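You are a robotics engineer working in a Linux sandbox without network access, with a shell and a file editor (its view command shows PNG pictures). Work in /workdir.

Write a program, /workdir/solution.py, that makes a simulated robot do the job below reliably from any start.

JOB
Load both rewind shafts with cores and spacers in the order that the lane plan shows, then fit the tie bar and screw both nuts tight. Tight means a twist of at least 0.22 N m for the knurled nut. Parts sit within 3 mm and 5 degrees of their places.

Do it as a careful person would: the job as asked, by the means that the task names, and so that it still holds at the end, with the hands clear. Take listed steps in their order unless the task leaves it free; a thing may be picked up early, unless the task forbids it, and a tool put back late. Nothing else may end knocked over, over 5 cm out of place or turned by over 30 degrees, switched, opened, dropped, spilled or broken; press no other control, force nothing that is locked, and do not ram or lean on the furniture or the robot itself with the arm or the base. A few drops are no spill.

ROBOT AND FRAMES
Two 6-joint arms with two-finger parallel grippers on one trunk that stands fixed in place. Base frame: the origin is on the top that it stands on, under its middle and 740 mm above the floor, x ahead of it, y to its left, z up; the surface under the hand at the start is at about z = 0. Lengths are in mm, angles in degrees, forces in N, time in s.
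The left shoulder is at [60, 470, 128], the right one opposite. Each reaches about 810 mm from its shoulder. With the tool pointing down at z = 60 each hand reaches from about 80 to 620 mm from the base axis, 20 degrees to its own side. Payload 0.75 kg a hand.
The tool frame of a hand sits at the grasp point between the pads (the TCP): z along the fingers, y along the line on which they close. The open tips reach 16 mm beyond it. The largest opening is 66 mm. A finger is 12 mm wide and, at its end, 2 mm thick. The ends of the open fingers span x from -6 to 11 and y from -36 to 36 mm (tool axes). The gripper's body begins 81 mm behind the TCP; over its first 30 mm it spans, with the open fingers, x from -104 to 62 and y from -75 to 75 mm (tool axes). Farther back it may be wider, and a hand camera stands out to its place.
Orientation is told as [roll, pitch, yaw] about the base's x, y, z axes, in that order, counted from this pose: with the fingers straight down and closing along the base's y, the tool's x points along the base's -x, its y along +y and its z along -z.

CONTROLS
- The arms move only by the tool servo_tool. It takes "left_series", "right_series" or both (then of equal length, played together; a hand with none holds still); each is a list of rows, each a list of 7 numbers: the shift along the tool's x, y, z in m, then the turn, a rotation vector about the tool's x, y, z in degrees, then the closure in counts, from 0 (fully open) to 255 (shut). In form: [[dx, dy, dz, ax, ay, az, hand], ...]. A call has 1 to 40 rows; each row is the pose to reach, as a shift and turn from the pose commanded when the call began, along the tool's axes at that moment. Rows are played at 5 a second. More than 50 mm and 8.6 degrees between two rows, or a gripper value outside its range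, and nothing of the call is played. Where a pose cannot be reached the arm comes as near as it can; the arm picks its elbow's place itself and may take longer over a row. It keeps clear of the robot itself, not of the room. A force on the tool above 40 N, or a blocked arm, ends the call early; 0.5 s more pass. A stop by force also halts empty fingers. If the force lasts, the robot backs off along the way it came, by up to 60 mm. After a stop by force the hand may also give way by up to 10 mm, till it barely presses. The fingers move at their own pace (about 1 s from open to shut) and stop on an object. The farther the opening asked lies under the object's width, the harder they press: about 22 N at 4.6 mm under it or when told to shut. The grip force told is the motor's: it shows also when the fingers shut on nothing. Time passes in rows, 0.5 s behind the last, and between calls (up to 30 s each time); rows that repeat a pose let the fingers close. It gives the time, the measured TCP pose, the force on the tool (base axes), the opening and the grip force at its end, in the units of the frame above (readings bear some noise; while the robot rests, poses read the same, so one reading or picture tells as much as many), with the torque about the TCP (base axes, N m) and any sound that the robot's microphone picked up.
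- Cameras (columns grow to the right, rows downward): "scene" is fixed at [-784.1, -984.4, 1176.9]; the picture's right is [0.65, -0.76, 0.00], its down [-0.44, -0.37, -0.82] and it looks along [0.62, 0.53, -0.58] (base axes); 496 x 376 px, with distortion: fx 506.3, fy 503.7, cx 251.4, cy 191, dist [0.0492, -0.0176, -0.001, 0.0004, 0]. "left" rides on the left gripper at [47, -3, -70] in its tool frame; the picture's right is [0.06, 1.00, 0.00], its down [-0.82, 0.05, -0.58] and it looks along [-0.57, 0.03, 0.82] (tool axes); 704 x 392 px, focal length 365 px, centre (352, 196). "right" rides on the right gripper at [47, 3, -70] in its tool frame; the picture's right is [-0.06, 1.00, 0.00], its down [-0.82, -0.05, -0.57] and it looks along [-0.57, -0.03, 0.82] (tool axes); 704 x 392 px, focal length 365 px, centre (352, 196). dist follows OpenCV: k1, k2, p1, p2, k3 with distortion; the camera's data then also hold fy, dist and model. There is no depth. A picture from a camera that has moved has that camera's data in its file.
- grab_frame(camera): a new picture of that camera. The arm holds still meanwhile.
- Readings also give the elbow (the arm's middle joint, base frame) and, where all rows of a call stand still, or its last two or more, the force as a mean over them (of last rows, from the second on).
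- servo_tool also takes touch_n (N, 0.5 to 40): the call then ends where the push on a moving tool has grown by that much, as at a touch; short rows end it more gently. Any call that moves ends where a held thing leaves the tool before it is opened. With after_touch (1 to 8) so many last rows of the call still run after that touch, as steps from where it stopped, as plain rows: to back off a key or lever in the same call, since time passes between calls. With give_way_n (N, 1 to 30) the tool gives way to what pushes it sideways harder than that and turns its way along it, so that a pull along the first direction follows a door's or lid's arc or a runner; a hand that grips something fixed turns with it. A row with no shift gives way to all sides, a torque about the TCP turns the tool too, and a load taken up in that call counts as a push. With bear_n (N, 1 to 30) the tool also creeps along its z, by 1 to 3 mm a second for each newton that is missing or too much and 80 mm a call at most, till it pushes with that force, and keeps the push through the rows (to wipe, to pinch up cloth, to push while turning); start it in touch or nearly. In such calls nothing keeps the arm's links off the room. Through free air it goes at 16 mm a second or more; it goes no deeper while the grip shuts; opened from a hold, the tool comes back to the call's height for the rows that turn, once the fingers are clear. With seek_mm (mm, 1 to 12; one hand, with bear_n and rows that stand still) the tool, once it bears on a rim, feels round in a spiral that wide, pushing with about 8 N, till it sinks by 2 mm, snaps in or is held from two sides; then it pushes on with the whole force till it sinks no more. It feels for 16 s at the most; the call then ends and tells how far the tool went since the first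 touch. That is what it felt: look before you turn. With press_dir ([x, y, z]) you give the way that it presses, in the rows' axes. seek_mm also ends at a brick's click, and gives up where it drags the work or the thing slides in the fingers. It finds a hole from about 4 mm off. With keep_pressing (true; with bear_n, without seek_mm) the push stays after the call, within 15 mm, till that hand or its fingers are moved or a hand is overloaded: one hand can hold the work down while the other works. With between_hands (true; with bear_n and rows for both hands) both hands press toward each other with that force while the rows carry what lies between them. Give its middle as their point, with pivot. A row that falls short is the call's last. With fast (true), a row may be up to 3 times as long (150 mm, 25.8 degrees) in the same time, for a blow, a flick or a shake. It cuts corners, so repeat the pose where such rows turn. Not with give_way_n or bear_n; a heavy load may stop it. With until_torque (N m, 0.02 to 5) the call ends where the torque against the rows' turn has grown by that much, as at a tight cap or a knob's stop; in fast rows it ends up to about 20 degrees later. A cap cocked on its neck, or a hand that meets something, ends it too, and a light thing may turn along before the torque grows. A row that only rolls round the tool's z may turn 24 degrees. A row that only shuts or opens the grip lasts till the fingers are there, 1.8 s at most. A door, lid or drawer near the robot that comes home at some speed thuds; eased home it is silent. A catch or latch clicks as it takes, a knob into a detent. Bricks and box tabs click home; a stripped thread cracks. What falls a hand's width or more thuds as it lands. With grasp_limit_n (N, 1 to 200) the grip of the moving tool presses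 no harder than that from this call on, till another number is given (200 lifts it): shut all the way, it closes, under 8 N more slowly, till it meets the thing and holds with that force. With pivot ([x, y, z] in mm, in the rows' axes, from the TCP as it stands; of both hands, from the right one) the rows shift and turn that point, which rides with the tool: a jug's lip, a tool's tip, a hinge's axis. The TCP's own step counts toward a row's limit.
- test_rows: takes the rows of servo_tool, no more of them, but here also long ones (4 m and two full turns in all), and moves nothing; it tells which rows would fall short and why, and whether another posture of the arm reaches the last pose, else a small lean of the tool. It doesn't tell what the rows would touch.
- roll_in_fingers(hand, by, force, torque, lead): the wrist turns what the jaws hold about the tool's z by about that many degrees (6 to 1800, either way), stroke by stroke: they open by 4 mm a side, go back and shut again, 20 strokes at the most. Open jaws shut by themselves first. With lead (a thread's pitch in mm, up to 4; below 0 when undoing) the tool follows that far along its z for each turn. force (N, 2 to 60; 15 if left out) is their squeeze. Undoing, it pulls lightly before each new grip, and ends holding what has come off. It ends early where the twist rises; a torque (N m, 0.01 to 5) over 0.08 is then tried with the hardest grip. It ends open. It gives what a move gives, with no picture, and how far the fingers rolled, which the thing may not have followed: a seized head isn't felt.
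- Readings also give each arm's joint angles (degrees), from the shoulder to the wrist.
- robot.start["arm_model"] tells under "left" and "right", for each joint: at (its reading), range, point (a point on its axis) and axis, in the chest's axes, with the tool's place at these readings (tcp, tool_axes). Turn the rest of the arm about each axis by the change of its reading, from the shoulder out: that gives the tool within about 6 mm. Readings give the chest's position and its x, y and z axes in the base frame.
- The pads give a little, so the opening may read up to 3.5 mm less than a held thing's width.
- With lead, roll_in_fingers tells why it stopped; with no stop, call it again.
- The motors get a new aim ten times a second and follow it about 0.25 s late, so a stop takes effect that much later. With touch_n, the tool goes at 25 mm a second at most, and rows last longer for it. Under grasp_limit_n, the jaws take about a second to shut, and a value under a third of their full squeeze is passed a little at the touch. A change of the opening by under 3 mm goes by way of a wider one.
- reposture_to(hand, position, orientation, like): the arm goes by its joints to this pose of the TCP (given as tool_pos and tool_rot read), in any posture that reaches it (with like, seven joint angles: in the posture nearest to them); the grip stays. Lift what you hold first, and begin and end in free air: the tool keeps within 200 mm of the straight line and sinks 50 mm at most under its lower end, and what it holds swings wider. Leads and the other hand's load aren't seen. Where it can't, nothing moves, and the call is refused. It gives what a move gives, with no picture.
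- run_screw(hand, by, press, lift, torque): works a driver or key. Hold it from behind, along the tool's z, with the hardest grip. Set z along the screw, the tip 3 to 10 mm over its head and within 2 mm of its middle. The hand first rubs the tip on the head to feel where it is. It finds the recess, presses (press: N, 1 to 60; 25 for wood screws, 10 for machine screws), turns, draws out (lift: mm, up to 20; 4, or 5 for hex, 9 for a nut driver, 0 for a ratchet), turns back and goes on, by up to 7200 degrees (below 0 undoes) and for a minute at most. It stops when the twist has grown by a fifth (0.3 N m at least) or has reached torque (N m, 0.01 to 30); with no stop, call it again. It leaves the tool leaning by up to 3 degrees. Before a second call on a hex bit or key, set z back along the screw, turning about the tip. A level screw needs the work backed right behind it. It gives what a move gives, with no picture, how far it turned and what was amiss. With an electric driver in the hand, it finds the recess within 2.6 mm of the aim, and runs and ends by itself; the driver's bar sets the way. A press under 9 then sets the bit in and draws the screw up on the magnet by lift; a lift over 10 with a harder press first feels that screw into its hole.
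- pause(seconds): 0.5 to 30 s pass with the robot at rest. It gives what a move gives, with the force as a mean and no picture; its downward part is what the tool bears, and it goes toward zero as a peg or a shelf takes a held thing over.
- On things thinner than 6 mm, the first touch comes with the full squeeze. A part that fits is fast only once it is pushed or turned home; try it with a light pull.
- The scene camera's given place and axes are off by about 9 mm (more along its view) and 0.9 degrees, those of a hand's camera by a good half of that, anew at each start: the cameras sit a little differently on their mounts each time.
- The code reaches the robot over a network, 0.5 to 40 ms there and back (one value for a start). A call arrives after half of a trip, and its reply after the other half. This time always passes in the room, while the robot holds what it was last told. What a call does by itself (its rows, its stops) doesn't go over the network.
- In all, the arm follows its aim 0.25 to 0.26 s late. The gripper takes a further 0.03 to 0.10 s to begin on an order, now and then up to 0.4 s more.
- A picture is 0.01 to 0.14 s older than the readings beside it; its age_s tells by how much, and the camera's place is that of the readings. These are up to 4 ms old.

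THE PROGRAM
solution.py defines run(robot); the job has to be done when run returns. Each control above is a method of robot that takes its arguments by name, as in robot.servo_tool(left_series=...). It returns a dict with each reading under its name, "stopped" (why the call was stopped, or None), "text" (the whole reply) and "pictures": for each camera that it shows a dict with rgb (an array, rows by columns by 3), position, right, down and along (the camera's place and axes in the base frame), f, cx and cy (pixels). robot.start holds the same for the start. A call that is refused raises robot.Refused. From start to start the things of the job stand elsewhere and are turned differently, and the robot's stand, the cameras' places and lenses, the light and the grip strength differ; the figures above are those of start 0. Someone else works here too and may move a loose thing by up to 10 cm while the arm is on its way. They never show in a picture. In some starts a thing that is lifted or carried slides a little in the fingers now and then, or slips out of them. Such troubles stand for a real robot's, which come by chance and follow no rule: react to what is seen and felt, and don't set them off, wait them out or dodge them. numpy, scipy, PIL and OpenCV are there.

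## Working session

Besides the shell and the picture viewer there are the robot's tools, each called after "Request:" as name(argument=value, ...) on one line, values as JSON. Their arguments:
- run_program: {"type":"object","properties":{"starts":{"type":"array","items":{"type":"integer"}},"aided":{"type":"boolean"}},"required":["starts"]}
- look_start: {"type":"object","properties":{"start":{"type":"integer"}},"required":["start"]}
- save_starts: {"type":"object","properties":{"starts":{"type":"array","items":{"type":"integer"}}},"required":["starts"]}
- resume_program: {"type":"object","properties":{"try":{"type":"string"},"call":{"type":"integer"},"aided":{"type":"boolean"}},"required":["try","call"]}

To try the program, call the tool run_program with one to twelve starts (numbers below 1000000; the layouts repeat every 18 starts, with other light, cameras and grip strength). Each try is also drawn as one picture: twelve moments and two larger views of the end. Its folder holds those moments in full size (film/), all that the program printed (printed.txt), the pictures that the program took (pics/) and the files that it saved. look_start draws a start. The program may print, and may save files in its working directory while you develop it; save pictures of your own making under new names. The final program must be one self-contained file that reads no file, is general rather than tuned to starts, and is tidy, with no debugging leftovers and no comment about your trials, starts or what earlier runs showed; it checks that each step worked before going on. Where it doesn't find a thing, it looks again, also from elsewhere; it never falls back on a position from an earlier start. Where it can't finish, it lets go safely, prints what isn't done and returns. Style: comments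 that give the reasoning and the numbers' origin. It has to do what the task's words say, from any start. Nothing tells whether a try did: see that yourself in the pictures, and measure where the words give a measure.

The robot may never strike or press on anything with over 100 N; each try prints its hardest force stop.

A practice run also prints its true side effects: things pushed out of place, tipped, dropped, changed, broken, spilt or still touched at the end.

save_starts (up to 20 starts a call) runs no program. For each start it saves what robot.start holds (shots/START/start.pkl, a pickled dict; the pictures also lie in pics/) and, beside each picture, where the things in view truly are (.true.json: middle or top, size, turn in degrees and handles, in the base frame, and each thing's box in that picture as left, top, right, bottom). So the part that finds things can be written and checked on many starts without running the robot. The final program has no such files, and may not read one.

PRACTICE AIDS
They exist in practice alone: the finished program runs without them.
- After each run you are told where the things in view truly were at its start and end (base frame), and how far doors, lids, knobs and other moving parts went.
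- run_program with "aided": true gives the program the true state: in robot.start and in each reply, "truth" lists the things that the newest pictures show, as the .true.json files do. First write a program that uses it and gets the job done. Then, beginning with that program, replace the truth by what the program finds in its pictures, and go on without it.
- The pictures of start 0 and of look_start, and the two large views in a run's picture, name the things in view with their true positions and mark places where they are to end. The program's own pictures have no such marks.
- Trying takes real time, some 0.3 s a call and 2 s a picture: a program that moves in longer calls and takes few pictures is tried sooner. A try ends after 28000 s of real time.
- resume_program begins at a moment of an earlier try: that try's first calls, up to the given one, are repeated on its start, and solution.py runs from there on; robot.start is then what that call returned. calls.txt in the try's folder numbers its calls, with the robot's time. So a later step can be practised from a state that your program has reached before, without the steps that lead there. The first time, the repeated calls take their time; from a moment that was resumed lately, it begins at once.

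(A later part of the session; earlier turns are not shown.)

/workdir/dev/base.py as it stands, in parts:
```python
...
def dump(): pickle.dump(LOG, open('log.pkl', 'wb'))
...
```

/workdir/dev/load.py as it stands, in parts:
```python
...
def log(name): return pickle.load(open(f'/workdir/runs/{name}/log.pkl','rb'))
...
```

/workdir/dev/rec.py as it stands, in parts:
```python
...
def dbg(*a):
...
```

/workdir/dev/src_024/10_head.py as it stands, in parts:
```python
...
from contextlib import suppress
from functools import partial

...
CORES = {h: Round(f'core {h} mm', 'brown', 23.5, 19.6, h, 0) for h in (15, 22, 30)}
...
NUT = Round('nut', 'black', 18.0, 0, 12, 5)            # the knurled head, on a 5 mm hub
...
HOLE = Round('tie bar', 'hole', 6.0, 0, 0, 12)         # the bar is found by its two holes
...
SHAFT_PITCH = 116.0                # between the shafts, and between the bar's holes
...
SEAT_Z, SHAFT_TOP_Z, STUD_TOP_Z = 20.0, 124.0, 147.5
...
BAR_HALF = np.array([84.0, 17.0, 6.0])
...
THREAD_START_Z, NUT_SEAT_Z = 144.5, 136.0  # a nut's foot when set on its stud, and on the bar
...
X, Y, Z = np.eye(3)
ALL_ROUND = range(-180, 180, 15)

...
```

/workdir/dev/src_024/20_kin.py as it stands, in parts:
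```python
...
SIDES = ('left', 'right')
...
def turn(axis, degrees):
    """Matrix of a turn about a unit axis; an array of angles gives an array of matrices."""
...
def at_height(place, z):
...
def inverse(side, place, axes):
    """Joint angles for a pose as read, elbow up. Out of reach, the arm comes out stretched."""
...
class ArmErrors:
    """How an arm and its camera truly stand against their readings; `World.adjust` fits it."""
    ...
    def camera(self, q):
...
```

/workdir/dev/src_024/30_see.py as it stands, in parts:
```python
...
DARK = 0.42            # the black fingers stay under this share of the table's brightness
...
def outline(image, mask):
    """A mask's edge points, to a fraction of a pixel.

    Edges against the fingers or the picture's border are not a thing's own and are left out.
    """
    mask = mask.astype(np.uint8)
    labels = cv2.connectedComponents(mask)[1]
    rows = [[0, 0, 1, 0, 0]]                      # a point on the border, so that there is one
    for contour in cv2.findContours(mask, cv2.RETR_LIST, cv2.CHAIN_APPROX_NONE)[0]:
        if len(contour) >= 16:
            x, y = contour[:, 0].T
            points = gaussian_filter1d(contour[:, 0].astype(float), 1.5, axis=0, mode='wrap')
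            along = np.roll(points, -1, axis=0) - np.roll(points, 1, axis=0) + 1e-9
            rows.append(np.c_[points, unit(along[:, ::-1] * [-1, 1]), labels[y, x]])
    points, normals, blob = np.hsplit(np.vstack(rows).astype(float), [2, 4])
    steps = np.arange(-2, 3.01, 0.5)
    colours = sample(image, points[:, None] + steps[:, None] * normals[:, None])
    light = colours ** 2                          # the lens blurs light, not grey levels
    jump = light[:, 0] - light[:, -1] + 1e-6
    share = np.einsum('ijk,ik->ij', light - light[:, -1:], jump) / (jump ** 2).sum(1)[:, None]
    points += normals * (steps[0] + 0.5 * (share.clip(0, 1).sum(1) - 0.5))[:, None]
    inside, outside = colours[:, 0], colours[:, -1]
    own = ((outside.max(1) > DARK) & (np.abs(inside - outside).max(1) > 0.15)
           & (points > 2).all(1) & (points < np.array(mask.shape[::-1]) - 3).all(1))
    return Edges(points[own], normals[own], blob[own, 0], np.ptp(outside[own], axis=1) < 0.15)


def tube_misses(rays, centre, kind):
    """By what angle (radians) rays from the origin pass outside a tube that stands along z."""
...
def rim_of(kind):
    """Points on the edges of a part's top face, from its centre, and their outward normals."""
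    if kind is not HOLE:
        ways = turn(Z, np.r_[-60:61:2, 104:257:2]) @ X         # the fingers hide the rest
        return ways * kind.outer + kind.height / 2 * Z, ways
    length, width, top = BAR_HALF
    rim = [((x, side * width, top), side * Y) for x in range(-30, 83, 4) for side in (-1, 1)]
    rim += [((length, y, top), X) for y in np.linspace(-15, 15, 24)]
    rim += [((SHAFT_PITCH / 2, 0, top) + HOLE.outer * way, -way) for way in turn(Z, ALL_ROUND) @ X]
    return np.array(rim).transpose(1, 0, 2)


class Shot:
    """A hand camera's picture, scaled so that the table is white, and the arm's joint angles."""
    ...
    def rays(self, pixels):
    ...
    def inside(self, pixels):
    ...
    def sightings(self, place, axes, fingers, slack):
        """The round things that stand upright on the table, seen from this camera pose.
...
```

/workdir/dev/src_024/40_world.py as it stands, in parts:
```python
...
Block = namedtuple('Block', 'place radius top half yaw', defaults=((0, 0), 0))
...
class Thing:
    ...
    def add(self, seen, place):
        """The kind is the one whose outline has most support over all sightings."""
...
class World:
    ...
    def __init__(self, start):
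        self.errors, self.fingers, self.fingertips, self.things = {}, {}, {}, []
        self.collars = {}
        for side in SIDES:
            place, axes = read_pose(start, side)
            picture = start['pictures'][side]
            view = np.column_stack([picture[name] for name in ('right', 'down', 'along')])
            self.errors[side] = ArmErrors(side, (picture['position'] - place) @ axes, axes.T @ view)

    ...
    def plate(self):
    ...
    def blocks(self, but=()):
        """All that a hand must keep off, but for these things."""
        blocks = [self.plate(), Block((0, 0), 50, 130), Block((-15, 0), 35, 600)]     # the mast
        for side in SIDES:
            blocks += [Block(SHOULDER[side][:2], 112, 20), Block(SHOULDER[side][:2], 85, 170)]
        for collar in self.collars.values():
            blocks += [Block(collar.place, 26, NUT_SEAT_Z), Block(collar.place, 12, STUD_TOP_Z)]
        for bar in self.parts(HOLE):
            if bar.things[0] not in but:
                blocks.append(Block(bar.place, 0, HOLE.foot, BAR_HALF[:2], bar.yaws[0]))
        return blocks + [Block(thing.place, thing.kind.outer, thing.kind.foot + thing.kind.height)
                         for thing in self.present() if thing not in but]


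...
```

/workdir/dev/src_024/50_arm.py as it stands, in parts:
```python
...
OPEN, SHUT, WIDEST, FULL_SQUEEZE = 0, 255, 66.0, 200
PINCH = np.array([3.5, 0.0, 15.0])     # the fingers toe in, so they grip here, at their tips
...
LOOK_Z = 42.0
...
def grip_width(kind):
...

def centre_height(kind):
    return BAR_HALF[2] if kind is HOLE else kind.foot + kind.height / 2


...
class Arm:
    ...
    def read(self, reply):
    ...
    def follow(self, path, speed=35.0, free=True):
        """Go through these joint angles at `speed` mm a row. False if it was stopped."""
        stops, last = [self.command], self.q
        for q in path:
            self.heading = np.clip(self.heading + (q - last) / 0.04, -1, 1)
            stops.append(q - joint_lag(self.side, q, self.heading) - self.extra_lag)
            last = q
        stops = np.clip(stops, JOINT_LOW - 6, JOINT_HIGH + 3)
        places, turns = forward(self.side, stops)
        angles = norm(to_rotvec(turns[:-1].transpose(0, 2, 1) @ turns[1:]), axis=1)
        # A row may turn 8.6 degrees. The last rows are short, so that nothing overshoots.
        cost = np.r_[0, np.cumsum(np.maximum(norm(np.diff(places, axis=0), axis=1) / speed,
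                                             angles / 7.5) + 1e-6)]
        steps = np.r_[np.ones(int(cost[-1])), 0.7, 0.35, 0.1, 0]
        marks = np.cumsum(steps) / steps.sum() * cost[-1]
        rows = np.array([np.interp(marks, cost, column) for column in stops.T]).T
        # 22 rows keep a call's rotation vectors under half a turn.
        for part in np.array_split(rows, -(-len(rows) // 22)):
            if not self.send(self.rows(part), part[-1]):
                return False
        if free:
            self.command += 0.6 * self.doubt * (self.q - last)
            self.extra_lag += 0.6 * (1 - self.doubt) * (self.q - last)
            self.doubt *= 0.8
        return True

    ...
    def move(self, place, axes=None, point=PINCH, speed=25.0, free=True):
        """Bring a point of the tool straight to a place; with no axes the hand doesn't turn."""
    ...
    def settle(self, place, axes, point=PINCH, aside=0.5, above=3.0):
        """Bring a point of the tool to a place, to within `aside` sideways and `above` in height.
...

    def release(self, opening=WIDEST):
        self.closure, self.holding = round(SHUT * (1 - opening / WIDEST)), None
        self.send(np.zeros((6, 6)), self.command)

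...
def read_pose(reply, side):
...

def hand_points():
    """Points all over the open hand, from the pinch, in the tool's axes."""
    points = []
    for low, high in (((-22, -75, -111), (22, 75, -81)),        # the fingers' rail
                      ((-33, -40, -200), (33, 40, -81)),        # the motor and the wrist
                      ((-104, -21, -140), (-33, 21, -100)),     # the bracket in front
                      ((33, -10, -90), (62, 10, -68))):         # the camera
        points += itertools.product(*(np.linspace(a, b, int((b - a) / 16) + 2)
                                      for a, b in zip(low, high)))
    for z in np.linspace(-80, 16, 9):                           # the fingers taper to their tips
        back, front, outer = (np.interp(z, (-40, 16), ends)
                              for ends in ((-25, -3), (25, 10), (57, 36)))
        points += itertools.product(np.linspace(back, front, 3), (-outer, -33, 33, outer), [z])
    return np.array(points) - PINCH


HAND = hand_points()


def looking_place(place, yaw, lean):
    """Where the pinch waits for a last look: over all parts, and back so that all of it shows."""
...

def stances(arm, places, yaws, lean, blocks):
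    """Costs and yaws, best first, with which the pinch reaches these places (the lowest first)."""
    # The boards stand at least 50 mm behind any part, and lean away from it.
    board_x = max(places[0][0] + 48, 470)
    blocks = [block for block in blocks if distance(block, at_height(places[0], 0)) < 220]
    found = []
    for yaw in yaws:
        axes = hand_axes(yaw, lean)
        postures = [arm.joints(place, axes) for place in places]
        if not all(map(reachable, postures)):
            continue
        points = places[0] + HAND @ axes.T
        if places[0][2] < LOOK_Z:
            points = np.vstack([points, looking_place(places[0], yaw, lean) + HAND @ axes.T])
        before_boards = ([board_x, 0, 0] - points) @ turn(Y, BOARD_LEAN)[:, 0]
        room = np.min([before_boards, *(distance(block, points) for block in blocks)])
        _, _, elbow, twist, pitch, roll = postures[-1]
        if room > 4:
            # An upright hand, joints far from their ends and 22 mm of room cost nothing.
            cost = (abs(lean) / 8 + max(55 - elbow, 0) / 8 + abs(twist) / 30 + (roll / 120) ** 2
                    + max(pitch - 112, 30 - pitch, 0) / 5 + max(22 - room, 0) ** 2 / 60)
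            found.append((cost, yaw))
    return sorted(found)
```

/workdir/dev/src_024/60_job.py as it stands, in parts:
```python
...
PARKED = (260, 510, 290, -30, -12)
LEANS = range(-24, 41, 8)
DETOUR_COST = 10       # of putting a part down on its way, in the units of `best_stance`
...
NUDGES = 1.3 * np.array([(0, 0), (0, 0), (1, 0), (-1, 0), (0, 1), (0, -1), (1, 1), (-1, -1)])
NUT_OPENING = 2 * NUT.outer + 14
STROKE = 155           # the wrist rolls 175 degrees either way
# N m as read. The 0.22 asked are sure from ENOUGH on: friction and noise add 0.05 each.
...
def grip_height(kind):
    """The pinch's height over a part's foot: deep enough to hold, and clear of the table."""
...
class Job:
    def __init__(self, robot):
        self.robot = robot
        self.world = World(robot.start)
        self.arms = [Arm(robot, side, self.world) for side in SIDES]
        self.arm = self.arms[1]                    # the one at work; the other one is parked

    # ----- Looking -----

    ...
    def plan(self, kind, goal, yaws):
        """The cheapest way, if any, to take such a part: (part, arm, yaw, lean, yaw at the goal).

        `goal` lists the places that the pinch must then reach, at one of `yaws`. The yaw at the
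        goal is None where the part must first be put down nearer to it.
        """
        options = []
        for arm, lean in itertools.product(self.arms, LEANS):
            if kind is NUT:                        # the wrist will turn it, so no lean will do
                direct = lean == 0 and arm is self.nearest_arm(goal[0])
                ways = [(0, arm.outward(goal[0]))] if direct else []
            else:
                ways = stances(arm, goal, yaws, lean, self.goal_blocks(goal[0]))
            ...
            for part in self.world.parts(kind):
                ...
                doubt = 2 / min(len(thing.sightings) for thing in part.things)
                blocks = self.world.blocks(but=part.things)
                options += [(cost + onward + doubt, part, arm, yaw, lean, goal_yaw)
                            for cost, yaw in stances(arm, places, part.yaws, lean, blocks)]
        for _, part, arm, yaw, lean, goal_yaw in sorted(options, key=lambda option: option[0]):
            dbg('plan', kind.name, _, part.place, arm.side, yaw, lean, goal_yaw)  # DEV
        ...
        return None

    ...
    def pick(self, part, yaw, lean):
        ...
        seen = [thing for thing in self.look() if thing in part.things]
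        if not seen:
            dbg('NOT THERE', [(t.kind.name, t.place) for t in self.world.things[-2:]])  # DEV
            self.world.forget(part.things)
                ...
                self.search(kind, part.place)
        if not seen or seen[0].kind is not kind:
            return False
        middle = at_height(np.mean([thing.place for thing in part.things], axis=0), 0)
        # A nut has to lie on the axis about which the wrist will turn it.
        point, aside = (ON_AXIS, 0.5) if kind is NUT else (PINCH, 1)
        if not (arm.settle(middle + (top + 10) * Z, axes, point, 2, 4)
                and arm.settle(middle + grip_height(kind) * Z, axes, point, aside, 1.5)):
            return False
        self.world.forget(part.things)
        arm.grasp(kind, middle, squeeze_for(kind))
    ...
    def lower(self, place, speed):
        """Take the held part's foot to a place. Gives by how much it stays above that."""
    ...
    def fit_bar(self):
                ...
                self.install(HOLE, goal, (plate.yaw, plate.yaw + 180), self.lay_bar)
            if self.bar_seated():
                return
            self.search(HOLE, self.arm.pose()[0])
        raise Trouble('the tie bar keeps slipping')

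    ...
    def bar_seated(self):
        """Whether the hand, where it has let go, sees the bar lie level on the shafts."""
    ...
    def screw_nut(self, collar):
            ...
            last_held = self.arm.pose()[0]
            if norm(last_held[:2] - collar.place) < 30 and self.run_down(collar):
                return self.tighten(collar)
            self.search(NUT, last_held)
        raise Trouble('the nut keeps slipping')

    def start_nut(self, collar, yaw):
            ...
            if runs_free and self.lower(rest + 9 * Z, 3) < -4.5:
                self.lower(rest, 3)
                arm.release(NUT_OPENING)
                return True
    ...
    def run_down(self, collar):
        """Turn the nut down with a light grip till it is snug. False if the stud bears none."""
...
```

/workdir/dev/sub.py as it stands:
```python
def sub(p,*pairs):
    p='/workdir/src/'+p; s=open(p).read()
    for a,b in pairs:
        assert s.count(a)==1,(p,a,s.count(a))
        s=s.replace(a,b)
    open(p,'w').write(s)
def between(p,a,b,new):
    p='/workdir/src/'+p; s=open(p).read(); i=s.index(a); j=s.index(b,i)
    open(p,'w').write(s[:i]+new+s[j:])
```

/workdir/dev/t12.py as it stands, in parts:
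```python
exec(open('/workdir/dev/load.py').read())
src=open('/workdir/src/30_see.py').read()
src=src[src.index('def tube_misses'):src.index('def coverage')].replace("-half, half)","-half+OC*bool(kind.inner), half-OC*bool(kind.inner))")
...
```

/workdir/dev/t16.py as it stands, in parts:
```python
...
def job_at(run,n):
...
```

```bash
cd /workdir; cat > dev/t20.py <<'E'
# collect all close looks (the picture after each plan line) of the logged runs
exec(open('/workdir/dev/load.py').read())
import re,os
out=[]
for d in sorted(glob.glob('/workdir/runs/01[6-9]_*')+glob.glob('/workdir/runs/02*')):
    if not os.path.exists(d+'/log.pkl') or not glob.glob(d+'/state*.pkl'): continue
    L=pickle.load(open(d+'/log.pkl','rb')); SS=[pickle.load(open(f,'rb')) for f in glob.glob(d+'/state*.pkl')]
    done=set()
    for l in open(d+'/out.txt').read().split('\n')[::-1]:
        m=re.match(r'\[(\d+) \d+s\] plan (.*?) [\d.]+ \[(.*?)\] (\w+) (\S+) (\S+)',l)
        if not m: continue
        c=next((i for i in range(int(m[1])+1,len(L)) if L[i][0]=='grab_frame'),None)
        if c is None or c in done: continue
        done.add(c); S=min(SS,key=lambda S:abs(S['call']-c))
        last=next(r for n,k,r in L[c::-1] if 'time_s' in r); (side,p),=L[c][2]['pictures'].items()
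        out.append(dict(run=os.path.basename(d),c=c,kind=m[2],place=np.array(m[3].split(),float),lean=float(m[6]),side=side,pic=p,q=inverse(side,*read_pose(last,side)),err=S['err'][side],fingers=S['fingers'][side],truth=L[c][2].get('truth',[])))
pickle.dump(out,open('/tmp/close.pkl','wb')); print(len(out),Counter(o['kind'] for o in out))
E
python3 dev/t20.py
cat > dev/t21.py <<'E'
exec(open('/workdir/dev/load.py').read())
C=pickle.load(open('/tmp/close.pkl','rb'))
for o in C:
    if o['kind']!='nut' or len(o['err'][1])!=21: continue
    s=Shot(o['side'],o['q'],o['pic']); cam=ArmErrors(o['side'],*o['err'][0],o['err'][1]).camera(o['q'])
    px=np.mgrid[0:704,0:392].reshape(2,-1).T.astype(float); m=tube_misses(s.rays(px)@cam[1].T,at_height(o['place'],11)-cam[0],NUT).reshape(704,392).T*365
    v=cv2.GaussianBlur(s.image,(0,0),.7).max(2); i=v[(m<-3)&(m>-6)]; t=v[(m>3.5)&(m<7)&~o['fingers']]
    print(o['run'],o['c'],o['lean'],'in',np.percentile(i,[5,50,95]),'out',np.percentile(t,[3,15,50]))
E
python3 dev/t21.py | sort -k7 -n | awk 'NR%3==0 || NR>125'
```

```text
697 Counter({'core 15 mm': 126, 'spacer 15 mm': 110, 'core 22 mm': 110, 'spacer 22 mm': 109, 'nut': 96, 'core 30 mm': 56, 'spacer 30 mm': 52, 'tie bar': 38})
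017_start13 385 -16.0 in [0.12 0.18 0.29] out [0.31 0.44 0.53]
025_start34 428 24.0 in [0.18 0.22 0.3 ] out [0.4  0.45 0.76]
025_start34 452 24.0 in [0.18 0.23 0.3 ] out [0.42 0.48 0.76]
018_start16 380 24.0 in [0.19 0.22 0.33] out [0.45 0.5  0.75]
017_start12 312 0.0 in [0.2  0.28 0.34] out [0.37 0.51 0.74]
017_start12 558 0.0 in [0.2  0.22 0.35] out [0.49 0.54 0.68]
017_start12 646 0.0 in [0.2  0.24 0.36] out [0.5  0.58 0.67]
017_start13 405 0.0 in [0.2  0.25 0.36] out [0.53 0.58 0.72]
017_start16 383 0.0 in [0.19 0.24 0.36] out [0.53 0.56 0.71]
017_start2 440 0.0 in [0.2  0.22 0.36] out [0.42 0.54 0.66]
023_start16 612 24.0 in [0.2  0.23 0.36] out [0.48 0.53 0.77]
017_start12 793 0.0 in [0.2  0.23 0.37] out [0.49 0.56 0.67]
017_start16 331 0.0 in [0.19 0.24 0.37] out [0.53 0.56 0.71]
020_start20 386 0.0 in [0.19 0.22 0.37] out [0.5  0.58 0.65]
017_start12 372 0.0 in [0.2  0.22 0.38] out [0.55 0.59 0.69]
017_start3 654 0.0 in [0.19 0.22 0.38] out [0.47 0.53 0.69]
020_start27 424 0.0 in [0.17 0.22 0.38] out [0.55 0.59 0.66]
025_start29 326 0.0 in [0.14 0.18 0.38] out [0.52 0.56 0.63]
017_start3 462 0.0 in [0.19 0.21 0.39] out [0.49 0.54 0.7 ]
020_start26 320 0.0 in [0.21 0.24 0.39] out [0.58 0.62 0.71]
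020_start7 374 0.0 in [0.21 0.22 0.39] out [0.58 0.62 0.67]
023_start9 645 0.0 in [0.18 0.23 0.39] out [0.56 0.64 0.69]
017_start3 434 0.0 in [0.19 0.21 0.4 ] out [0.48 0.54 0.7 ]
020_start19 302 0.0 in [0.21 0.26 0.4 ] out [0.48 0.59 0.75]
023_start14 528 0.0 in [0.19 0.22 0.4 ] out [0.47 0.56 0.64]
017_start3 539 0.0 in [0.2  0.22 0.41] out [0.48 0.53 0.71]
020_start19 390 0.0 in [0.21 0.23 0.41] out [0.52 0.62 0.69]
020_start24 385 0.0 in [0.2  0.22 0.41] out [0.57 0.64 0.69]
020_start26 409 0.0 in [0.21 0.23 0.42] out [0.62 0.65 0.69]
020_start18 399 0.0 in [0.23 0.25 0.44] out [0.57 0.67 0.73]
018_start15 330 0.0 in [0.17 0.24 0.45] out [0.58 0.62 0.69]
017_start12 599 0.0 in [0.26 0.78 0.99] out [0.26 0.28 0.79]
```

```bash
cd /workdir; cat > dev/t22.py <<'E'
exec(open('/workdir/dev/load.py').read())
C=pickle.load(open('/tmp/close.pkl','rb')); n=Counter(); 
for o in C:
    if len(o['err'][1])!=21: continue
    if len(sys.argv)>1 and o['kind'] not in ('nut','tie bar'): continue
    there=[t for t in o['truth'] if 'centre' in t and norm(t['centre'][:2]-o['place'])<11]
    if not there: continue
    s=Shot(o['side'],o['q'],o['pic']); cam=ArmErrors(o['side'],*o['err'][0],o['err'][1]).camera(o['q'])
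    hit=False
    for x in s.sightings(*cam,o['fingers'],0.1):
        for k,f in x.fits.items():
            p=(cam[0]+cam[1]@f.centre)[:2]
            hit|= k.name==o['kind'] and abs(norm(p-o['place'])-58*(k is HOLE))<5
    n[o['kind'],bool(hit)]+=1
    if not hit: print(o['run'],o['c'],o['kind'],o['lean'])
print(sorted(n.items()))
E
python3 dev/t22.py; python3 - <<'E'
exec(open('dev/sub.py').read())
sub('30_see.py',
("""    Edges against the fingers or the picture's border are not a thing's own and are left out.
""","""    Edges against the fingers or the picture's border are not a thing's own and are left out. So
    are those of its shadow, where grey fades into a lighter grey.
"""),
("""    own = ((outside.max(1) > DARK) & (np.abs(inside - outside).max(1) > 0.15)
""","""    shadow = (np.ptp(inside, axis=1) < 0.09) & (inside.max(1) > 0.55 * outside.max(1))
    own = ((outside.max(1) > DARK) & (np.abs(inside - outside).max(1) > 0.15) & ~shadow
"""))
E
python3 dev/t22.py 1
```

```text
017_start15 179 core 15 mm 0.0
017_start15 175 core 15 mm 0.0
017_start15 171 core 15 mm 0.0
017_start15 167 core 15 mm 0.0
017_start15 163 core 15 mm 0.0
017_start15 159 core 15 mm 0.0
017_start15 155 core 15 mm 0.0
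017_start2 272 tie bar 16.0
025_start34 452 nut 24.0
025_start34 446 nut 24.0
025_start34 440 nut 24.0
025_start34 434 nut 24.0
025_start34 428 nut 24.0
025_start34 422 nut 24.0
025_start34 416 nut 24.0
025_start34 410 nut 24.0
[(('core 15 mm', False), 7), (('core 15 mm', True), 109), (('core 22 mm', True), 106), (('core 30 mm', True), 51), (('nut', False), 8), (('nut', True), 85), (('spacer 15 mm', True), 107), (('spacer 22 mm', True), 95), (('spacer 30 mm', True), 49), (('tie bar', False), 1), (('tie bar', True), 37)]
017_start2 272 tie bar 16.0
[(('nut', True), 93), (('tie bar', False), 1), (('tie bar', True), 37)]
```

```bash
cd /workdir; python3 dev/show.py 2 0.8 017_start15:155 017_start2:272; cat dev/t14.py
```

```text
exec(open('/workdir/dev/load.py').read())
import os
def dbg(*a): pass
names={}
for d in sorted(glob.glob('/workdir/runs/*')):
    n=os.path.basename(d)
    if n[:3]>=sys.argv[2] and os.path.exists(d+'/state0.pkl'): names[n[4:]]=n
for name in list(names.values())[int(sys.argv[1])::2]:
    L=log(name); T=[t for t in truth_of(L[:52]) if t['centre'][2]<20]
    w=World(L[0][2]); w.calibrate([s for s in shots_of(L,52) if s.i>0])
    A=[];B=[];ratio={}
    for th in w.things:
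        if th.kind in COLLARS.values() or th.kind is HOLE: continue
        t=next((t for t in T if norm(th.place-t['centre'][:2])<20),None)
        if t: 
            A.append(th.place); B.append(t['centre'][:2])
            if 'core' in t['name']:
                k=CORES[{'n':15,'m':22,'w':30}[t['name'][0]]]
                for o in CORES.values():
                    if o!=k and th.support[o]>0.5*th.support[k]: ratio[k.height,o.height]=round(float(th.support[o]/th.support[k]),2)
    A=np.array(A)@[1,1j];B=np.array(B)@[1,1j]; M=np.c_[A,np.ones(len(A))]; c=np.linalg.lstsq(M,B,rcond=None)[0]
    print(name,f'{abs(c[0]):.4f} {np.sqrt(np.mean(abs(M@c-B)**2)):.2f} n{len(w.things)}',min(len(t.sightings) for t in w.things),len(w.collars),len(w.fingertips),np.r_[w.errors['left'].values[12:15],w.errors['right'].values[12:15]],ratio,flush=True)
```

View /workdir/pics/out.png

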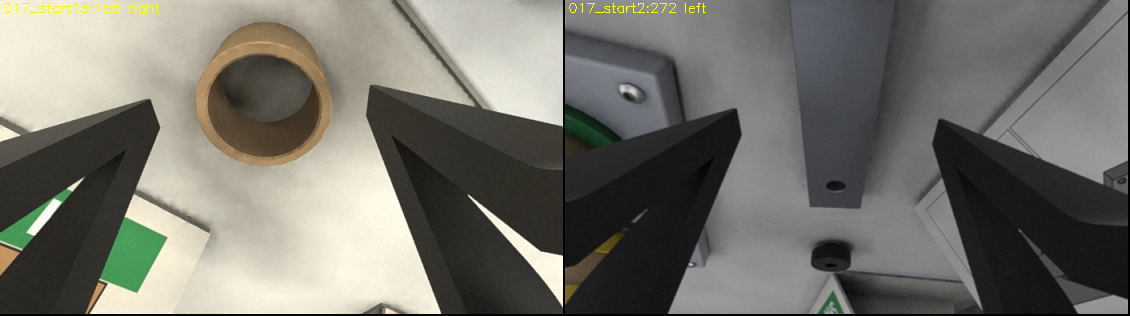

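```bash
cd /workdir; python3 - <<'E'
exec(open('dev/sub.py').read())
sub('10_head.py',("ALL_ROUND = range(-180, 180, 15)","ALL_ROUND = range(-180, 180, 5)"),
("from functools import partial","from functools import cache, partial"))
sub('30_see.py',
("""    rim += [((SHAFT_PITCH / 2, 0, top) + HOLE.outer * way, -way) for way in turn(Z, ALL_ROUND) @ X]
""","""    rim += [((SHAFT_PITCH / 2, 0, top) + HOLE.outer * way, -way)
            for way in turn(Z, range(0, 360, 15)) @ X]
"""))
sub('40_world.py',
("""        self.collars = {}
        for side in SIDES:""","""        self.collars, self.fitted = {}, []         # `fitted` holds blocks for the bar and the nuts
        for side in SIDES:"""),
("""        blocks = [self.plate(), Block((0, 0), 50, 130), Block((-15, 0), 35, 600)]     # the mast
""","""        mast = Block((0, 0), 50, 130), Block((-15, 0), 35, 600)
        blocks = [self.plate(), *self.fitted, *mast]
"""),
("Block(collar.place, 26, NUT_SEAT_Z), Block(collar.place, 12, STUD_TOP_Z)","Block(collar.place, 26, SHAFT_TOP_Z), Block(collar.place, 10, STUD_TOP_Z)"))
sub('50_arm.py',
("""def centre_height(kind):""","""def opening_for(kind):
    \"\"\"7 mm of air on each side of the part, which is all that the widest one leaves.\"\"\"
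    return grip_width(kind) + 14


def centre_height(kind):"""),
("""    def release(self, opening=WIDEST):
        self.closure, self.holding = round(SHUT * (1 - opening / WIDEST)), None
""","""    def open_to(self, opening):
        \"\"\"The fingers take this opening during the next move.\"\"\"
        self.closure, self.holding = round(SHUT * (1 - opening / WIDEST)), None

    def release(self, opening=WIDEST):
        self.open_to(opening)
"""),
("""def hand_points():
    \"\"\"Points all over the open hand, from the pinch, in the tool's axes.\"\"\"
""","""@cache
def hand_points(opening):
    \"\"\"Points all over the hand, from the pinch, in the tool's axes.\"\"\"
"""),
("""        back, front, outer = (np.interp(z, (-40, 16), ends)
                              for ends in ((-25, -3), (25, 10), (57, 36)))
        points += itertools.product(np.linspace(back, front, 3), (-outer, -33, 33, outer), [z])
    return np.array(points) - PINCH


HAND = hand_points()
""","""        back, front, thick = (np.interp(z, (-40, 16), ends)
                              for ends in ((-25, -3), (25, 10), (24, 3)))
        faces = opening / 2 + np.array([0, thick])
        points += itertools.product(np.linspace(back, front, 3), [*faces, *-faces], [z])
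    return np.array(points) - PINCH
"""),
("def stances(arm, places, yaws, lean, blocks):","def stances(arm, places, yaws, lean, blocks, opening=WIDEST):"),
("""        points = places[0] + HAND @ axes.T
        if places[0][2] < LOOK_Z:
            points = np.vstack([points, looking_place(places[0], yaw, lean) + HAND @ axes.T])
""","""        points = places[0] + hand_points(opening) @ axes.T
        if places[0][2] < LOOK_Z:
            looking = looking_place(places[0], yaw, lean) + hand_points(WIDEST) @ axes.T
            points = np.vstack([points, looking])
"""),
("        if room > 4:","        if room > 2:"),
("max(22 - room, 0) ** 2 / 60)","max(22 - room, 0) ** 3 / 600)"))
sub('60_job.py',
("LEANS = range(-24, 41, 8)","LEANS = range(-24, 41, 4)"),
("NUT_OPENING = 2 * NUT.outer + 14\n",""),
("""                self.lower(rest, 3)
                arm.release(NUT_OPENING)""","""                self.lower(rest, 3)
                arm.release(opening_for(NUT))"""),
("arm.release(NUT_OPENING)","arm.release(opening_for(NUT))"),
("""# the one at work; the other one is parked
""","""# the one at work; the other one is parked
        self.missed = np.full(2, np.inf)           # where a part last failed to show from near by
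"""),
("""                blocks = self.world.blocks(but=part.things)
                options += [(cost + onward + doubt, part, arm, yaw, lean, goal_yaw)
                            for cost, yaw in stances(arm, places, part.yaws, lean, blocks)]
""","""                ways = stances(arm, places, part.yaws, lean, self.world.blocks(but=part.things),
                               opening_for(kind))
                options += [(cost + onward + doubt, part, arm, yaw, lean, goal_yaw)
                            for cost, yaw in ways]
"""),
("""        if not seen:
            dbg(""","""        if seen and seen[0].kind is not kind:
            return False
        # The light may hide a part from near by. If it has shown there again since, it is there.
        if not seen and norm(part.place - self.missed) > 5:
            self.missed = part.place
            dbg("""),
("""        if not seen or seen[0].kind is not kind:
            return False
""","""            return False
"""),
("""        if not (arm.settle(middle + (top + 10) * Z, axes, point, 2, 4)
                and arm.settle(middle + grip_height(kind) * Z, axes, point, aside, 1.5)):
            return False
""","""        arm.open_to(opening_for(kind))
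        if not (arm.settle(middle + (top + 10) * Z, axes, point, 2, 4)
                and arm.settle(middle + grip_height(kind) * Z, axes, point, aside, 1.5)):
            arm.open_to(WIDEST)
            return False
"""))
E
python3 dev/lint.py; cat > dev/t23.py <<'E'
__name__='x'; exec(open('/workdir/dev/t16.py').read())
import time
job,L=job_at('025_start29',12); w=job.world; p=w.plate()
w.fitted=[Block(p.place,0,136,BAR_HALF[:2],p.yaw),Block(w.collars['A'].place,18,153)]
t=time.time(); job.plan(NUT,[at_height(w.collars['B'].place,STUD_TOP_Z)],None); print(time.time()-t)
job,L=job_at('025_start39',8); w=job.world
t=time.time(); job.plan(CORES[22],[at_height(w.collars['A'].place,z) for z in (111,STUD_TOP_Z)],ALL_ROUND); print(time.time()-t)
job,L=job_at('025_start39',0); w=job.world
t=time.time(); job.plan(CORES[15],[at_height(w.collars['A'].place,z) for z in (60,STUD_TOP_Z)],ALL_ROUND); print(time.time()-t)
E
python3 dev/t23.py; for d in runs/02[0-5]_*; do [ -f $d/out.txt ] && cut -d' ' -f3 $d/out.txt | uniq -c | grep plan | sort -n | tail -1; done | sort | uniq -c
```

```text
unknown attrs {'SPREAD'}
unknown names set()
unused ['run', '_', '__init__']
long []
plan nut 23.46626327014148 [455.7    5.51] right 110 20 None
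1.780693769454956
plan core 22 mm 16.176458669264434 [453.6   -9.37] right 0 12 55
3.436079978942871
plan core 15 mm 5.813365206933306 [210.34  48.79] left -70 0 -55
8.40886664390564
     24       1 plan
      1       3 plan
```

```bash
cd /workdir; python3 - <<'E'
exec(open('dev/sub.py').read())
sub('60_job.py',
("""            if self.bar_seated():
                return
""","""            if self.bar_seated():
                self.world.fitted.append(plate._replace(top=NUT_SEAT_Z, half=BAR_HALF[:2]))
                return
"""),
("""and self.run_down(collar):
""","""and self.run_down(collar):
                top = NUT_SEAT_Z + NUT.foot + NUT.height
                self.world.fitted.append(Block(collar.place, NUT.outer, top))
"""))
E
python3 dev/lint.py; dev/build.sh dev; export OMP_NUM_THREADS=1 OPENBLAS_NUM_THREADS=1; (python3 dev/t14.py 0 019 > /tmp/a & python3 dev/t14.py 1 019 > /tmp/b; wait); cat /tmp/a /tmp/b
```

```text
unknown attrs {'SPREAD'}
unknown names set()
unused ['_', 'run', '__init__']
long []
1528 solution.py
019_start0 1.0003 0.42 n16 4 2 2 [ 0.51 -0.05  0.1  -0.68  0.15  0.5 ] {(15, 22): 0.7, (22, 15): 0.65}
019_start10 1.0008 0.39 n16 3 2 2 [ 0.23 -0.05 -0.02 -0.72 -0.05 -0.25] {(15, 22): 0.67}
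019_start12 1.0003 0.46 n16 5 2 2 [ 0.78  0.25 -0.05  0.18  0.1  -0.06] {(22, 30): 0.59}
019_start4 1.0004 0.37 n16 4 2 2 [-0.56  0.12  0.28  0.34 -0.06 -0.12] {(15, 22): 0.68, (22, 15): 0.52, (30, 22): 0.97}
019_start6 0.9998 0.48 n16 5 2 2 [-0.48 -0.02  0.08 -0.83 -0.06 -0.08] {(15, 22): 0.5, (30, 22): 0.61}
023_start8 1.0002 0.40 n16 2 2 2 [-0.13 -0.19 -0.44 -0.8   0.32  0.04] {(15, 22): 0.67}
023_start14 1.0004 0.37 n16 5 2 2 [ 0.76  0.07  0.04 -0.31  0.24  0.32] {(15, 22): 0.72, (22, 30): 0.56}
020_start19 1.0005 0.39 n16 6 2 2 [-0.17  0.23 -0.17 -0.45  0.01  0.13] {(30, 22): 0.85}
020_start21 0.9997 0.43 n16 3 2 2 [-0.23  0.05 -0.12 -0.04 -0.2  -0.22] {}
020_start23 1.0009 0.40 n16 4 2 2 [ 0.06 -0.12  0.19  0.76  0.11 -0.01] {(30, 22): 0.51, (15, 22): 0.55}
020_start26 1.0000 0.42 n16 4 2 2 [ 0.13 -0.27 -0.51 -0.81  0.15 -0.02] {(15, 22): 0.63}
020_start28 1.0008 0.38 n16 3 2 2 [-0.02 -0.05 -0.05 -0.24  0.07 -0.23] {(30, 22): 0.85, (15, 22): 0.68, (22, 15): 0.55}
025_start29 0.9991 0.36 n16 4 2 2 [ 0.31  0.12 -0.33  0.23 -0.43 -0.25] {(22, 15): 0.58, (22, 30): 0.51}
025_start39 0.9992 0.49 n16 3 2 2 [ 0.36  0.05 -0.07  0.58 -0.28 -0.17] {(15, 22): 0.64}
019_start1 0.9990 0.45 n16 5 2 2 [ 1.09  0.15 -0.25 -0.34  0.04  0.15] {(30, 22): 0.83}
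019_start11 0.9999 0.42 n16 6 2 2 [ 0.1  -0.03 -0.41 -0.13 -0.24 -0.42] {(22, 15): 0.68, (22, 30): 0.55}
019_start2 1.0017 0.37 n16 7 2 2 [ 0.36 -0.13  0.29  0.96 -0.07 -0.06] {(22, 15): 0.54}
019_start5 1.0005 0.41 n16 4 2 2 [ 0.27 -0.06  0.18  0.19  0.04  0.03] {(30, 22): 0.74}
020_start7 0.9998 0.27 n16 6 2 2 [-0.52  0.08 -0.12 -0.34  0.13 -0.16] {(15, 22): 0.69, (22, 15): 0.51}
023_start9 1.0015 0.33 n16 3 2 2 [ 0.13 -0.29  0.45 -0.38  0.17 -0.35] {(22, 15): 0.53}
020_start18 1.0007 0.45 n15 4 2 2 [0.39 0.07 0.15 0.19 0.09 0.3 ] {(30, 22): 0.52, (15, 22): 0.51, (22, 15): 0.73}
020_start20 1.0014 0.38 n16 6 2 2 [ 0.08 -0.06  0.3   0.4  -0.04 -0.06] {}
020_start22 0.9994 0.44 n16 3 2 2 [ 0.54  0.34  0.38  0.33  0.15 -0.17] {(15, 22): 0.65, (30, 22): 0.54}
020_start24 1.0007 0.46 n16 6 2 2 [-0.32  0.07  0.03 -0.78 -0.05 -0.17] {(15, 22): 0.54}
020_start27 1.0010 0.41 n16 5 2 2 [-0.14 -0.23  0.47 -0.18  0.06 -0.19] {(30, 22): 0.58}
023_start16 0.9998 0.37 n16 6 2 2 [ 0.54 -0.18  0.03  0.06  0.3  -0.31] {(15, 22): 0.81, (22, 15): 0.69}
025_start34 1.0000 0.39 n16 5 2 2 [-0.3  -0.17 -0.   -0.41  0.26 -0.33] {(15, 22): 0.52, (22, 15): 0.53, (22, 30): 0.6}
```

Request:
run_program(starts=[29,34,39,3,11,21], aided=true)

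```text
start 29: the program ran to its end; ended at 1082 s after 571 calls; force stops 0; side effects: none; picture: runs/026_start29/film.png
truly, at the start (base frame, mm): narrow core middle [233.0, 125.0, 8.0], turned -104.0 degrees; narrow spacer middle [502.0, -164.0, 8.0], turned -52.0 degrees; medium spacer middle [362.0, -187.0, 11.0], turned 8.0 degrees; medium core middle [512.0, 147.0, 11.0], turned -56.0 degrees; narrow core middle [515.0, 288.0, 8.0], turned 44.0 degrees; narrow spacer middle [435.0, -281.0, 8.0], turned 98.0 degrees; wide spacer middle [252.0, -281.0, 15.0], turned 84.0 degrees; wide core middle [394.0, 152.0, 15.0], turned 147.0 degrees; medium core middle [332.0, -258.0, 11.0], turned 179.0 degrees; medium spacer middle [414.0, 285.0, 11.0], turned 68.0 degrees; tie bar middle [189.0, -93.0, 6.0], turned -115.0 degrees; knurled nut middle [455.0, 8.0, 9.0], turned -44.0 degrees; knurled nut middle [380.0, -385.0, 9.0], turned 33.0 degrees; lane plan middle [666.0, -268.0, 133.0], turned -89.0 degrees
truly, at the end (base frame, mm): narrow core middle [364.0, 38.0, 27.0], turned -97.0 degrees; narrow spacer middle [364.0, -78.0, 27.0], turned -53.0 degrees; medium spacer middle [364.0, -78.0, 112.0], turned 2.0 degrees; medium core middle [364.0, 38.0, 112.0], turned -65.0 degrees; narrow core middle [364.0, 38.0, 64.0], turned 45.0 degrees; narrow spacer middle [364.0, -78.0, 64.0], turned 98.0 degrees; wide spacer middle [364.0, 38.0, 86.0], turned 94.0 degrees; wide core middle [364.0, -78.0, 86.0], turned 84.0 degrees; medium core middle [364.0, -78.0, 46.0], turned -173.0 degrees; medium spacer middle [364.0, 38.0, 46.0], turned 59.0 degrees; tie bar middle [363.0, -21.0, 129.0], turned -90.0 degrees; knurled nut middle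 [364.0, -78.0, 144.0], turned 170.0 degrees; knurled nut middle [364.0, 38.0, 144.0], turned 27.0 degrees

start 34: the program ran to its end; ended at 982 s after 517 calls; force stops 0; side effects: none; picture: runs/026_start34/film.png
truly, at the start (base frame, mm): narrow core middle [343.0, 239.0, 8.0], turned -55.0 degrees; narrow spacer middle [321.0, -242.0, 8.0], turned -87.0 degrees; medium spacer middle [387.0, -333.0, 11.0], turned 174.0 degrees; medium core middle [261.0, 153.0, 11.0], turned 2.0 degrees; narrow core middle [513.0, 147.0, 8.0], turned 30.0 degrees; narrow spacer middle [380.0, -414.0, 8.0], turned 41.0 degrees; wide spacer middle [155.0, -343.0, 15.0], turned 69.0 degrees; wide core middle [208.0, 14.0, 15.0], turned 126.0 degrees; medium core middle [488.0, -80.0, 11.0], turned 86.0 degrees; medium spacer middle [418.0, 105.0, 11.0], turned 75.0 degrees; tie bar middle [160.0, -128.0, 6.0], turned -103.0 degrees; knurled nut middle [522.0, 48.0, 9.0], turned -95.0 degrees; knurled nut middle [303.0, -387.0, 9.0], turned 167.0 degrees; lane plan middle [618.0, -347.0, 133.0], turned -91.0 degrees; leaflet middle [669.0, 187.0, 133.0], turned -91.0 degrees
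truly, at the end (base frame, mm): narrow core middle [364.0, -12.0, 64.0], turned -74.0 degrees; narrow spacer middle [364.0, -128.0, 64.0], turned -143.0 degrees; medium spacer middle [364.0, -12.0, 46.0], turned -152.0 degrees; medium core middle [364.0, -12.0, 112.0], turned 3.0 degrees; narrow core middle [364.0, -12.0, 27.0], turned 5.0 degrees; narrow spacer middle [364.0, -128.0, 27.0], turned 47.0 degrees; wide spacer middle [364.0, -12.0, 86.0], turned -53.0 degrees; wide core middle [364.0, -128.0, 86.0], turned 100.0 degrees; medium core middle [364.0, -128.0, 46.0], turned 101.0 degrees; medium spacer middle [364.0, -128.0, 112.0], turned 46.0 degrees; tie bar middle [363.0, -70.0, 129.0], turned -90.0 degrees; knurled nut middle [364.0, -128.0, 144.0], turned 146.0 degrees; knurled nut middle [364.0, -12.0, 143.0], turned 120.0 degrees; lane plan middle [618.0, -347.0, 133.0], turned -91.0 degrees

start 39: the program ran to its end; ended at 1105 s after 564 calls; force stops 0; side effects: none; picture: runs/026_start39/film.png
truly, at the start (base frame, mm): narrow core middle [207.0, 48.0, 8.0], turned 141.0 degrees; narrow spacer middle [357.0, -357.0, 8.0], turned -98.0 degrees; medium spacer middle [156.0, -71.0, 11.0], turned 137.0 degrees; medium core middle [85.0, 324.0, 11.0], turned -151.0 degrees; narrow core middle [391.0, 160.0, 8.0], turned 30.0 degrees; narrow spacer middle [508.0, -307.0, 8.0], turned 97.0 degrees; wide spacer middle [409.0, -205.0, 15.0], turned 37.0 degrees; wide core middle [372.0, 274.0, 15.0], turned 59.0 degrees; medium core middle [450.0, -10.0, 11.0], turned -87.0 degrees; medium spacer middle [459.0, 313.0, 11.0], turned 128.0 degrees; tie bar middle [263.0, -250.0, 6.0], turned 161.0 degrees; knurled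 nut middle [299.0, 286.0, 9.0], turned -128.0 degrees; knurled nut middle [464.0, 58.0, 9.0], turned -105.0 degrees; leaflet middle [632.0, 210.0, 133.0], turned -90.0 degrees
truly, at the end (base frame, mm): narrow core middle [364.0, 38.0, 27.0], turned 154.0 degrees; narrow spacer middle [364.0, -78.0, 27.0], turned -67.0 degrees; medium spacer middle [364.0, -78.0, 112.0], turned 112.0 degrees; medium core middle [364.0, -78.0, 46.0], turned -162.0 degrees; narrow core middle [364.0, 38.0, 64.0], turned 21.0 degrees; narrow spacer middle [364.0, -78.0, 64.0], turned 102.0 degrees; wide spacer middle [364.0, 38.0, 86.0], turned 58.0 degrees; wide core middle [364.0, -78.0, 86.0], turned 34.0 degrees; medium core middle [364.0, 38.0, 112.0], turned -32.0 degrees; medium spacer middle [364.0, 38.0, 46.0], turned 117.0 degrees; tie bar middle [363.0, -21.0, 129.0], turned -90.0 degrees; knurled nut middle [364.0, 38.0, 144.0], turned 134.0 degrees; knurled nut middle [364.0, -78.0, 144.0], turned 136.0 degrees

start 3: the program ran to its end; ended at 1027 s after 522 calls; force stops 0; side effects: none; picture: runs/026_start3/film.png
truly, at the start (base frame, mm): narrow core middle [207.0, 48.0, 8.0], turned 141.0 degrees; narrow spacer middle [357.0, -357.0, 8.0], turned -98.0 degrees; medium spacer middle [156.0, -71.0, 11.0], turned 137.0 degrees; medium core middle [85.0, 324.0, 11.0], turned -151.0 degrees; narrow core middle [391.0, 160.0, 8.0], turned 30.0 degrees; narrow spacer middle [508.0, -308.0, 8.0], turned 97.0 degrees; wide spacer middle [408.0, -205.0, 15.0], turned 37.0 degrees; wide core middle [372.0, 274.0, 15.0], turned 59.0 degrees; medium core middle [450.0, -10.0, 11.0], turned -87.0 degrees; medium spacer middle [459.0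, 313.0, 11.0], turned 128.0 degrees; tie bar middle [263.0, -250.0, 6.0], turned 161.0 degrees; knurled nut middle [299.0, 286.0, 9.0], turned -128.0 degrees; knurled nut middle [464.0, 58.0, 9.0], turned -105.0 degrees; leaflet middle [632.0, 210.0, 133.0], turned -90.0 degrees
truly, at the end (base frame, mm): narrow core middle [364.0, 38.0, 27.0], turned 162.0 degrees; narrow spacer middle [364.0, -78.0, 27.0], turned -61.0 degrees; medium spacer middle [363.0, -78.0, 112.0], turned 113.0 degrees; medium core middle [364.0, -78.0, 46.0], turned -145.0 degrees; narrow core middle [364.0, 38.0, 64.0], turned 19.0 degrees; narrow spacer middle [364.0, -78.0, 64.0], turned 97.0 degrees; wide spacer middle [364.0, 38.0, 86.0], turned 58.0 degrees; wide core middle [364.0, -78.0, 86.0], turned 34.0 degrees; medium core middle [364.0, 38.0, 112.0], turned -31.0 degrees; medium spacer middle [364.0, 38.0, 46.0], turned 117.0 degrees; tie bar middle [363.0, -21.0, 129.0], turned -90.0 degrees; knurled nut middle [364.0, 38.0, 144.0], turned 135.0 degrees; knurled nut middle [364.0, -78.0, 144.0], turned 131.0 degrees

start 11: the program ran to its end; ended at 979 s after 501 calls; force stops 0; side effects: none; picture: runs/026_start11/film.png
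truly, at the start (base frame, mm): narrow core middle [233.0, 125.0, 8.0], turned -104.0 degrees; narrow spacer middle [502.0, -164.0, 8.0], turned -52.0 degrees; medium spacer middle [362.0, -187.0, 11.0], turned 8.0 degrees; medium core middle [512.0, 147.0, 11.0], turned -56.0 degrees; narrow core middle [515.0, 288.0, 8.0], turned 44.0 degrees; narrow spacer middle [435.0, -281.0, 8.0], turned 98.0 degrees; wide spacer middle [252.0, -281.0, 15.0], turned 84.0 degrees; wide core middle [394.0, 152.0, 15.0], turned 147.0 degrees; medium core middle [332.0, -258.0, 11.0], turned 179.0 degrees; medium spacer middle [414.0, 285.0, 11.0], turned 68.0 degrees; tie bar middle [189.0, -93.0, 6.0], turned -115.0 degrees; knurled nut middle [455.0, 8.0, 9.0], turned -44.0 degrees; knurled nut middle [380.0, -385.0, 9.0], turned 33.0 degrees; leaflet middle [663.0, 230.0, 133.0], turned -90.0 degrees; lane plan middle [666.0, -268.0, 133.0], turned -89.0 degrees
truly, at the end (base frame, mm): narrow core middle [364.0, 38.0, 27.0], turned -96.0 degrees; narrow spacer middle [364.0, -78.0, 27.0], turned -54.0 degrees; medium spacer middle [364.0, -78.0, 112.0], turned 1.0 degrees; medium core middle [364.0, 38.0, 112.0], turned -65.0 degrees; narrow core middle [364.0, 38.0, 64.0], turned 44.0 degrees; narrow spacer middle [364.0, -78.0, 64.0], turned 95.0 degrees; wide spacer middle [364.0, 38.0, 86.0], turned 94.0 degrees; wide core middle [364.0, -78.0, 86.0], turned 134.0 degrees; medium core middle [364.0, -78.0, 46.0], turned -175.0 degrees; medium spacer middle [364.0, 38.0, 46.0], turned 61.0 degrees; tie bar middle [363.0, -20.0, 129.0], turned -90.0 degrees; knurled nut middle [364.0, -78.0, 144.0], turned 148.0 degrees; knurled nut middle [364.0, 38.0, 144.0],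 turned 22.0 degrees

start 21: the program ran to its end; ended at 1052 s after 549 calls; force stops 0; side effects: none; picture: runs/026_start21/film.png
truly, at the start (base frame, mm): narrow core middle [207.0, 48.0, 8.0], turned 141.0 degrees; narrow spacer middle [357.0, -357.0, 8.0], turned -98.0 degrees; medium spacer middle [156.0, -71.0, 11.0], turned 137.0 degrees; medium core middle [85.0, 324.0, 11.0], turned -151.0 degrees; narrow core middle [391.0, 160.0, 8.0], turned 30.0 degrees; narrow spacer middle [508.0, -308.0, 8.0], turned 97.0 degrees; wide spacer middle [408.0, -205.0, 15.0], turned 37.0 degrees; wide core middle [372.0, 274.0, 15.0], turned 59.0 degrees; medium core middle [450.0, -10.0, 11.0], turned -87.0 degrees; medium spacer middle [459.0, 313.0, 11.0], turned 128.0 degrees; tie bar middle [263.0, -250.0, 6.0], turned 161.0 degrees; knurled nut middle [299.0, 286.0, 9.0], turned -128.0 degrees; knurled nut middle [464.0, 58.0, 9.0], turned -105.0 degrees; leaflet middle [632.0, 210.0, 133.0], turned -90.0 degrees
truly, at the end (base frame, mm): narrow core middle [364.0, 38.0, 27.0], turned 157.0 degrees; narrow spacer middle [364.0, -78.0, 27.0], turned -67.0 degrees; medium spacer middle [363.0, -78.0, 112.0], turned 112.0 degrees; medium core middle [364.0, -78.0, 46.0], turned -171.0 degrees; narrow core middle [364.0, 38.0, 64.0], turned 20.0 degrees; narrow spacer middle [364.0, -78.0, 64.0], turned 103.0 degrees; wide spacer middle [364.0, 38.0, 86.0], turned 58.0 degrees; wide core middle [364.0, -78.0, 86.0], turned 33.0 degrees; medium core middle [364.0, 38.0, 112.0], turned -32.0 degrees; medium spacer middle [364.0, 38.0, 46.0], turned 118.0 degrees; tie bar middle [363.0, -20.0, 129.0], turned -90.0 degrees;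 knurled nut middle [364.0, 38.0, 143.0], turned 127.0 degrees; knurled nut middle [364.0, -78.0, 144.0], turned 130.0 degrees
```

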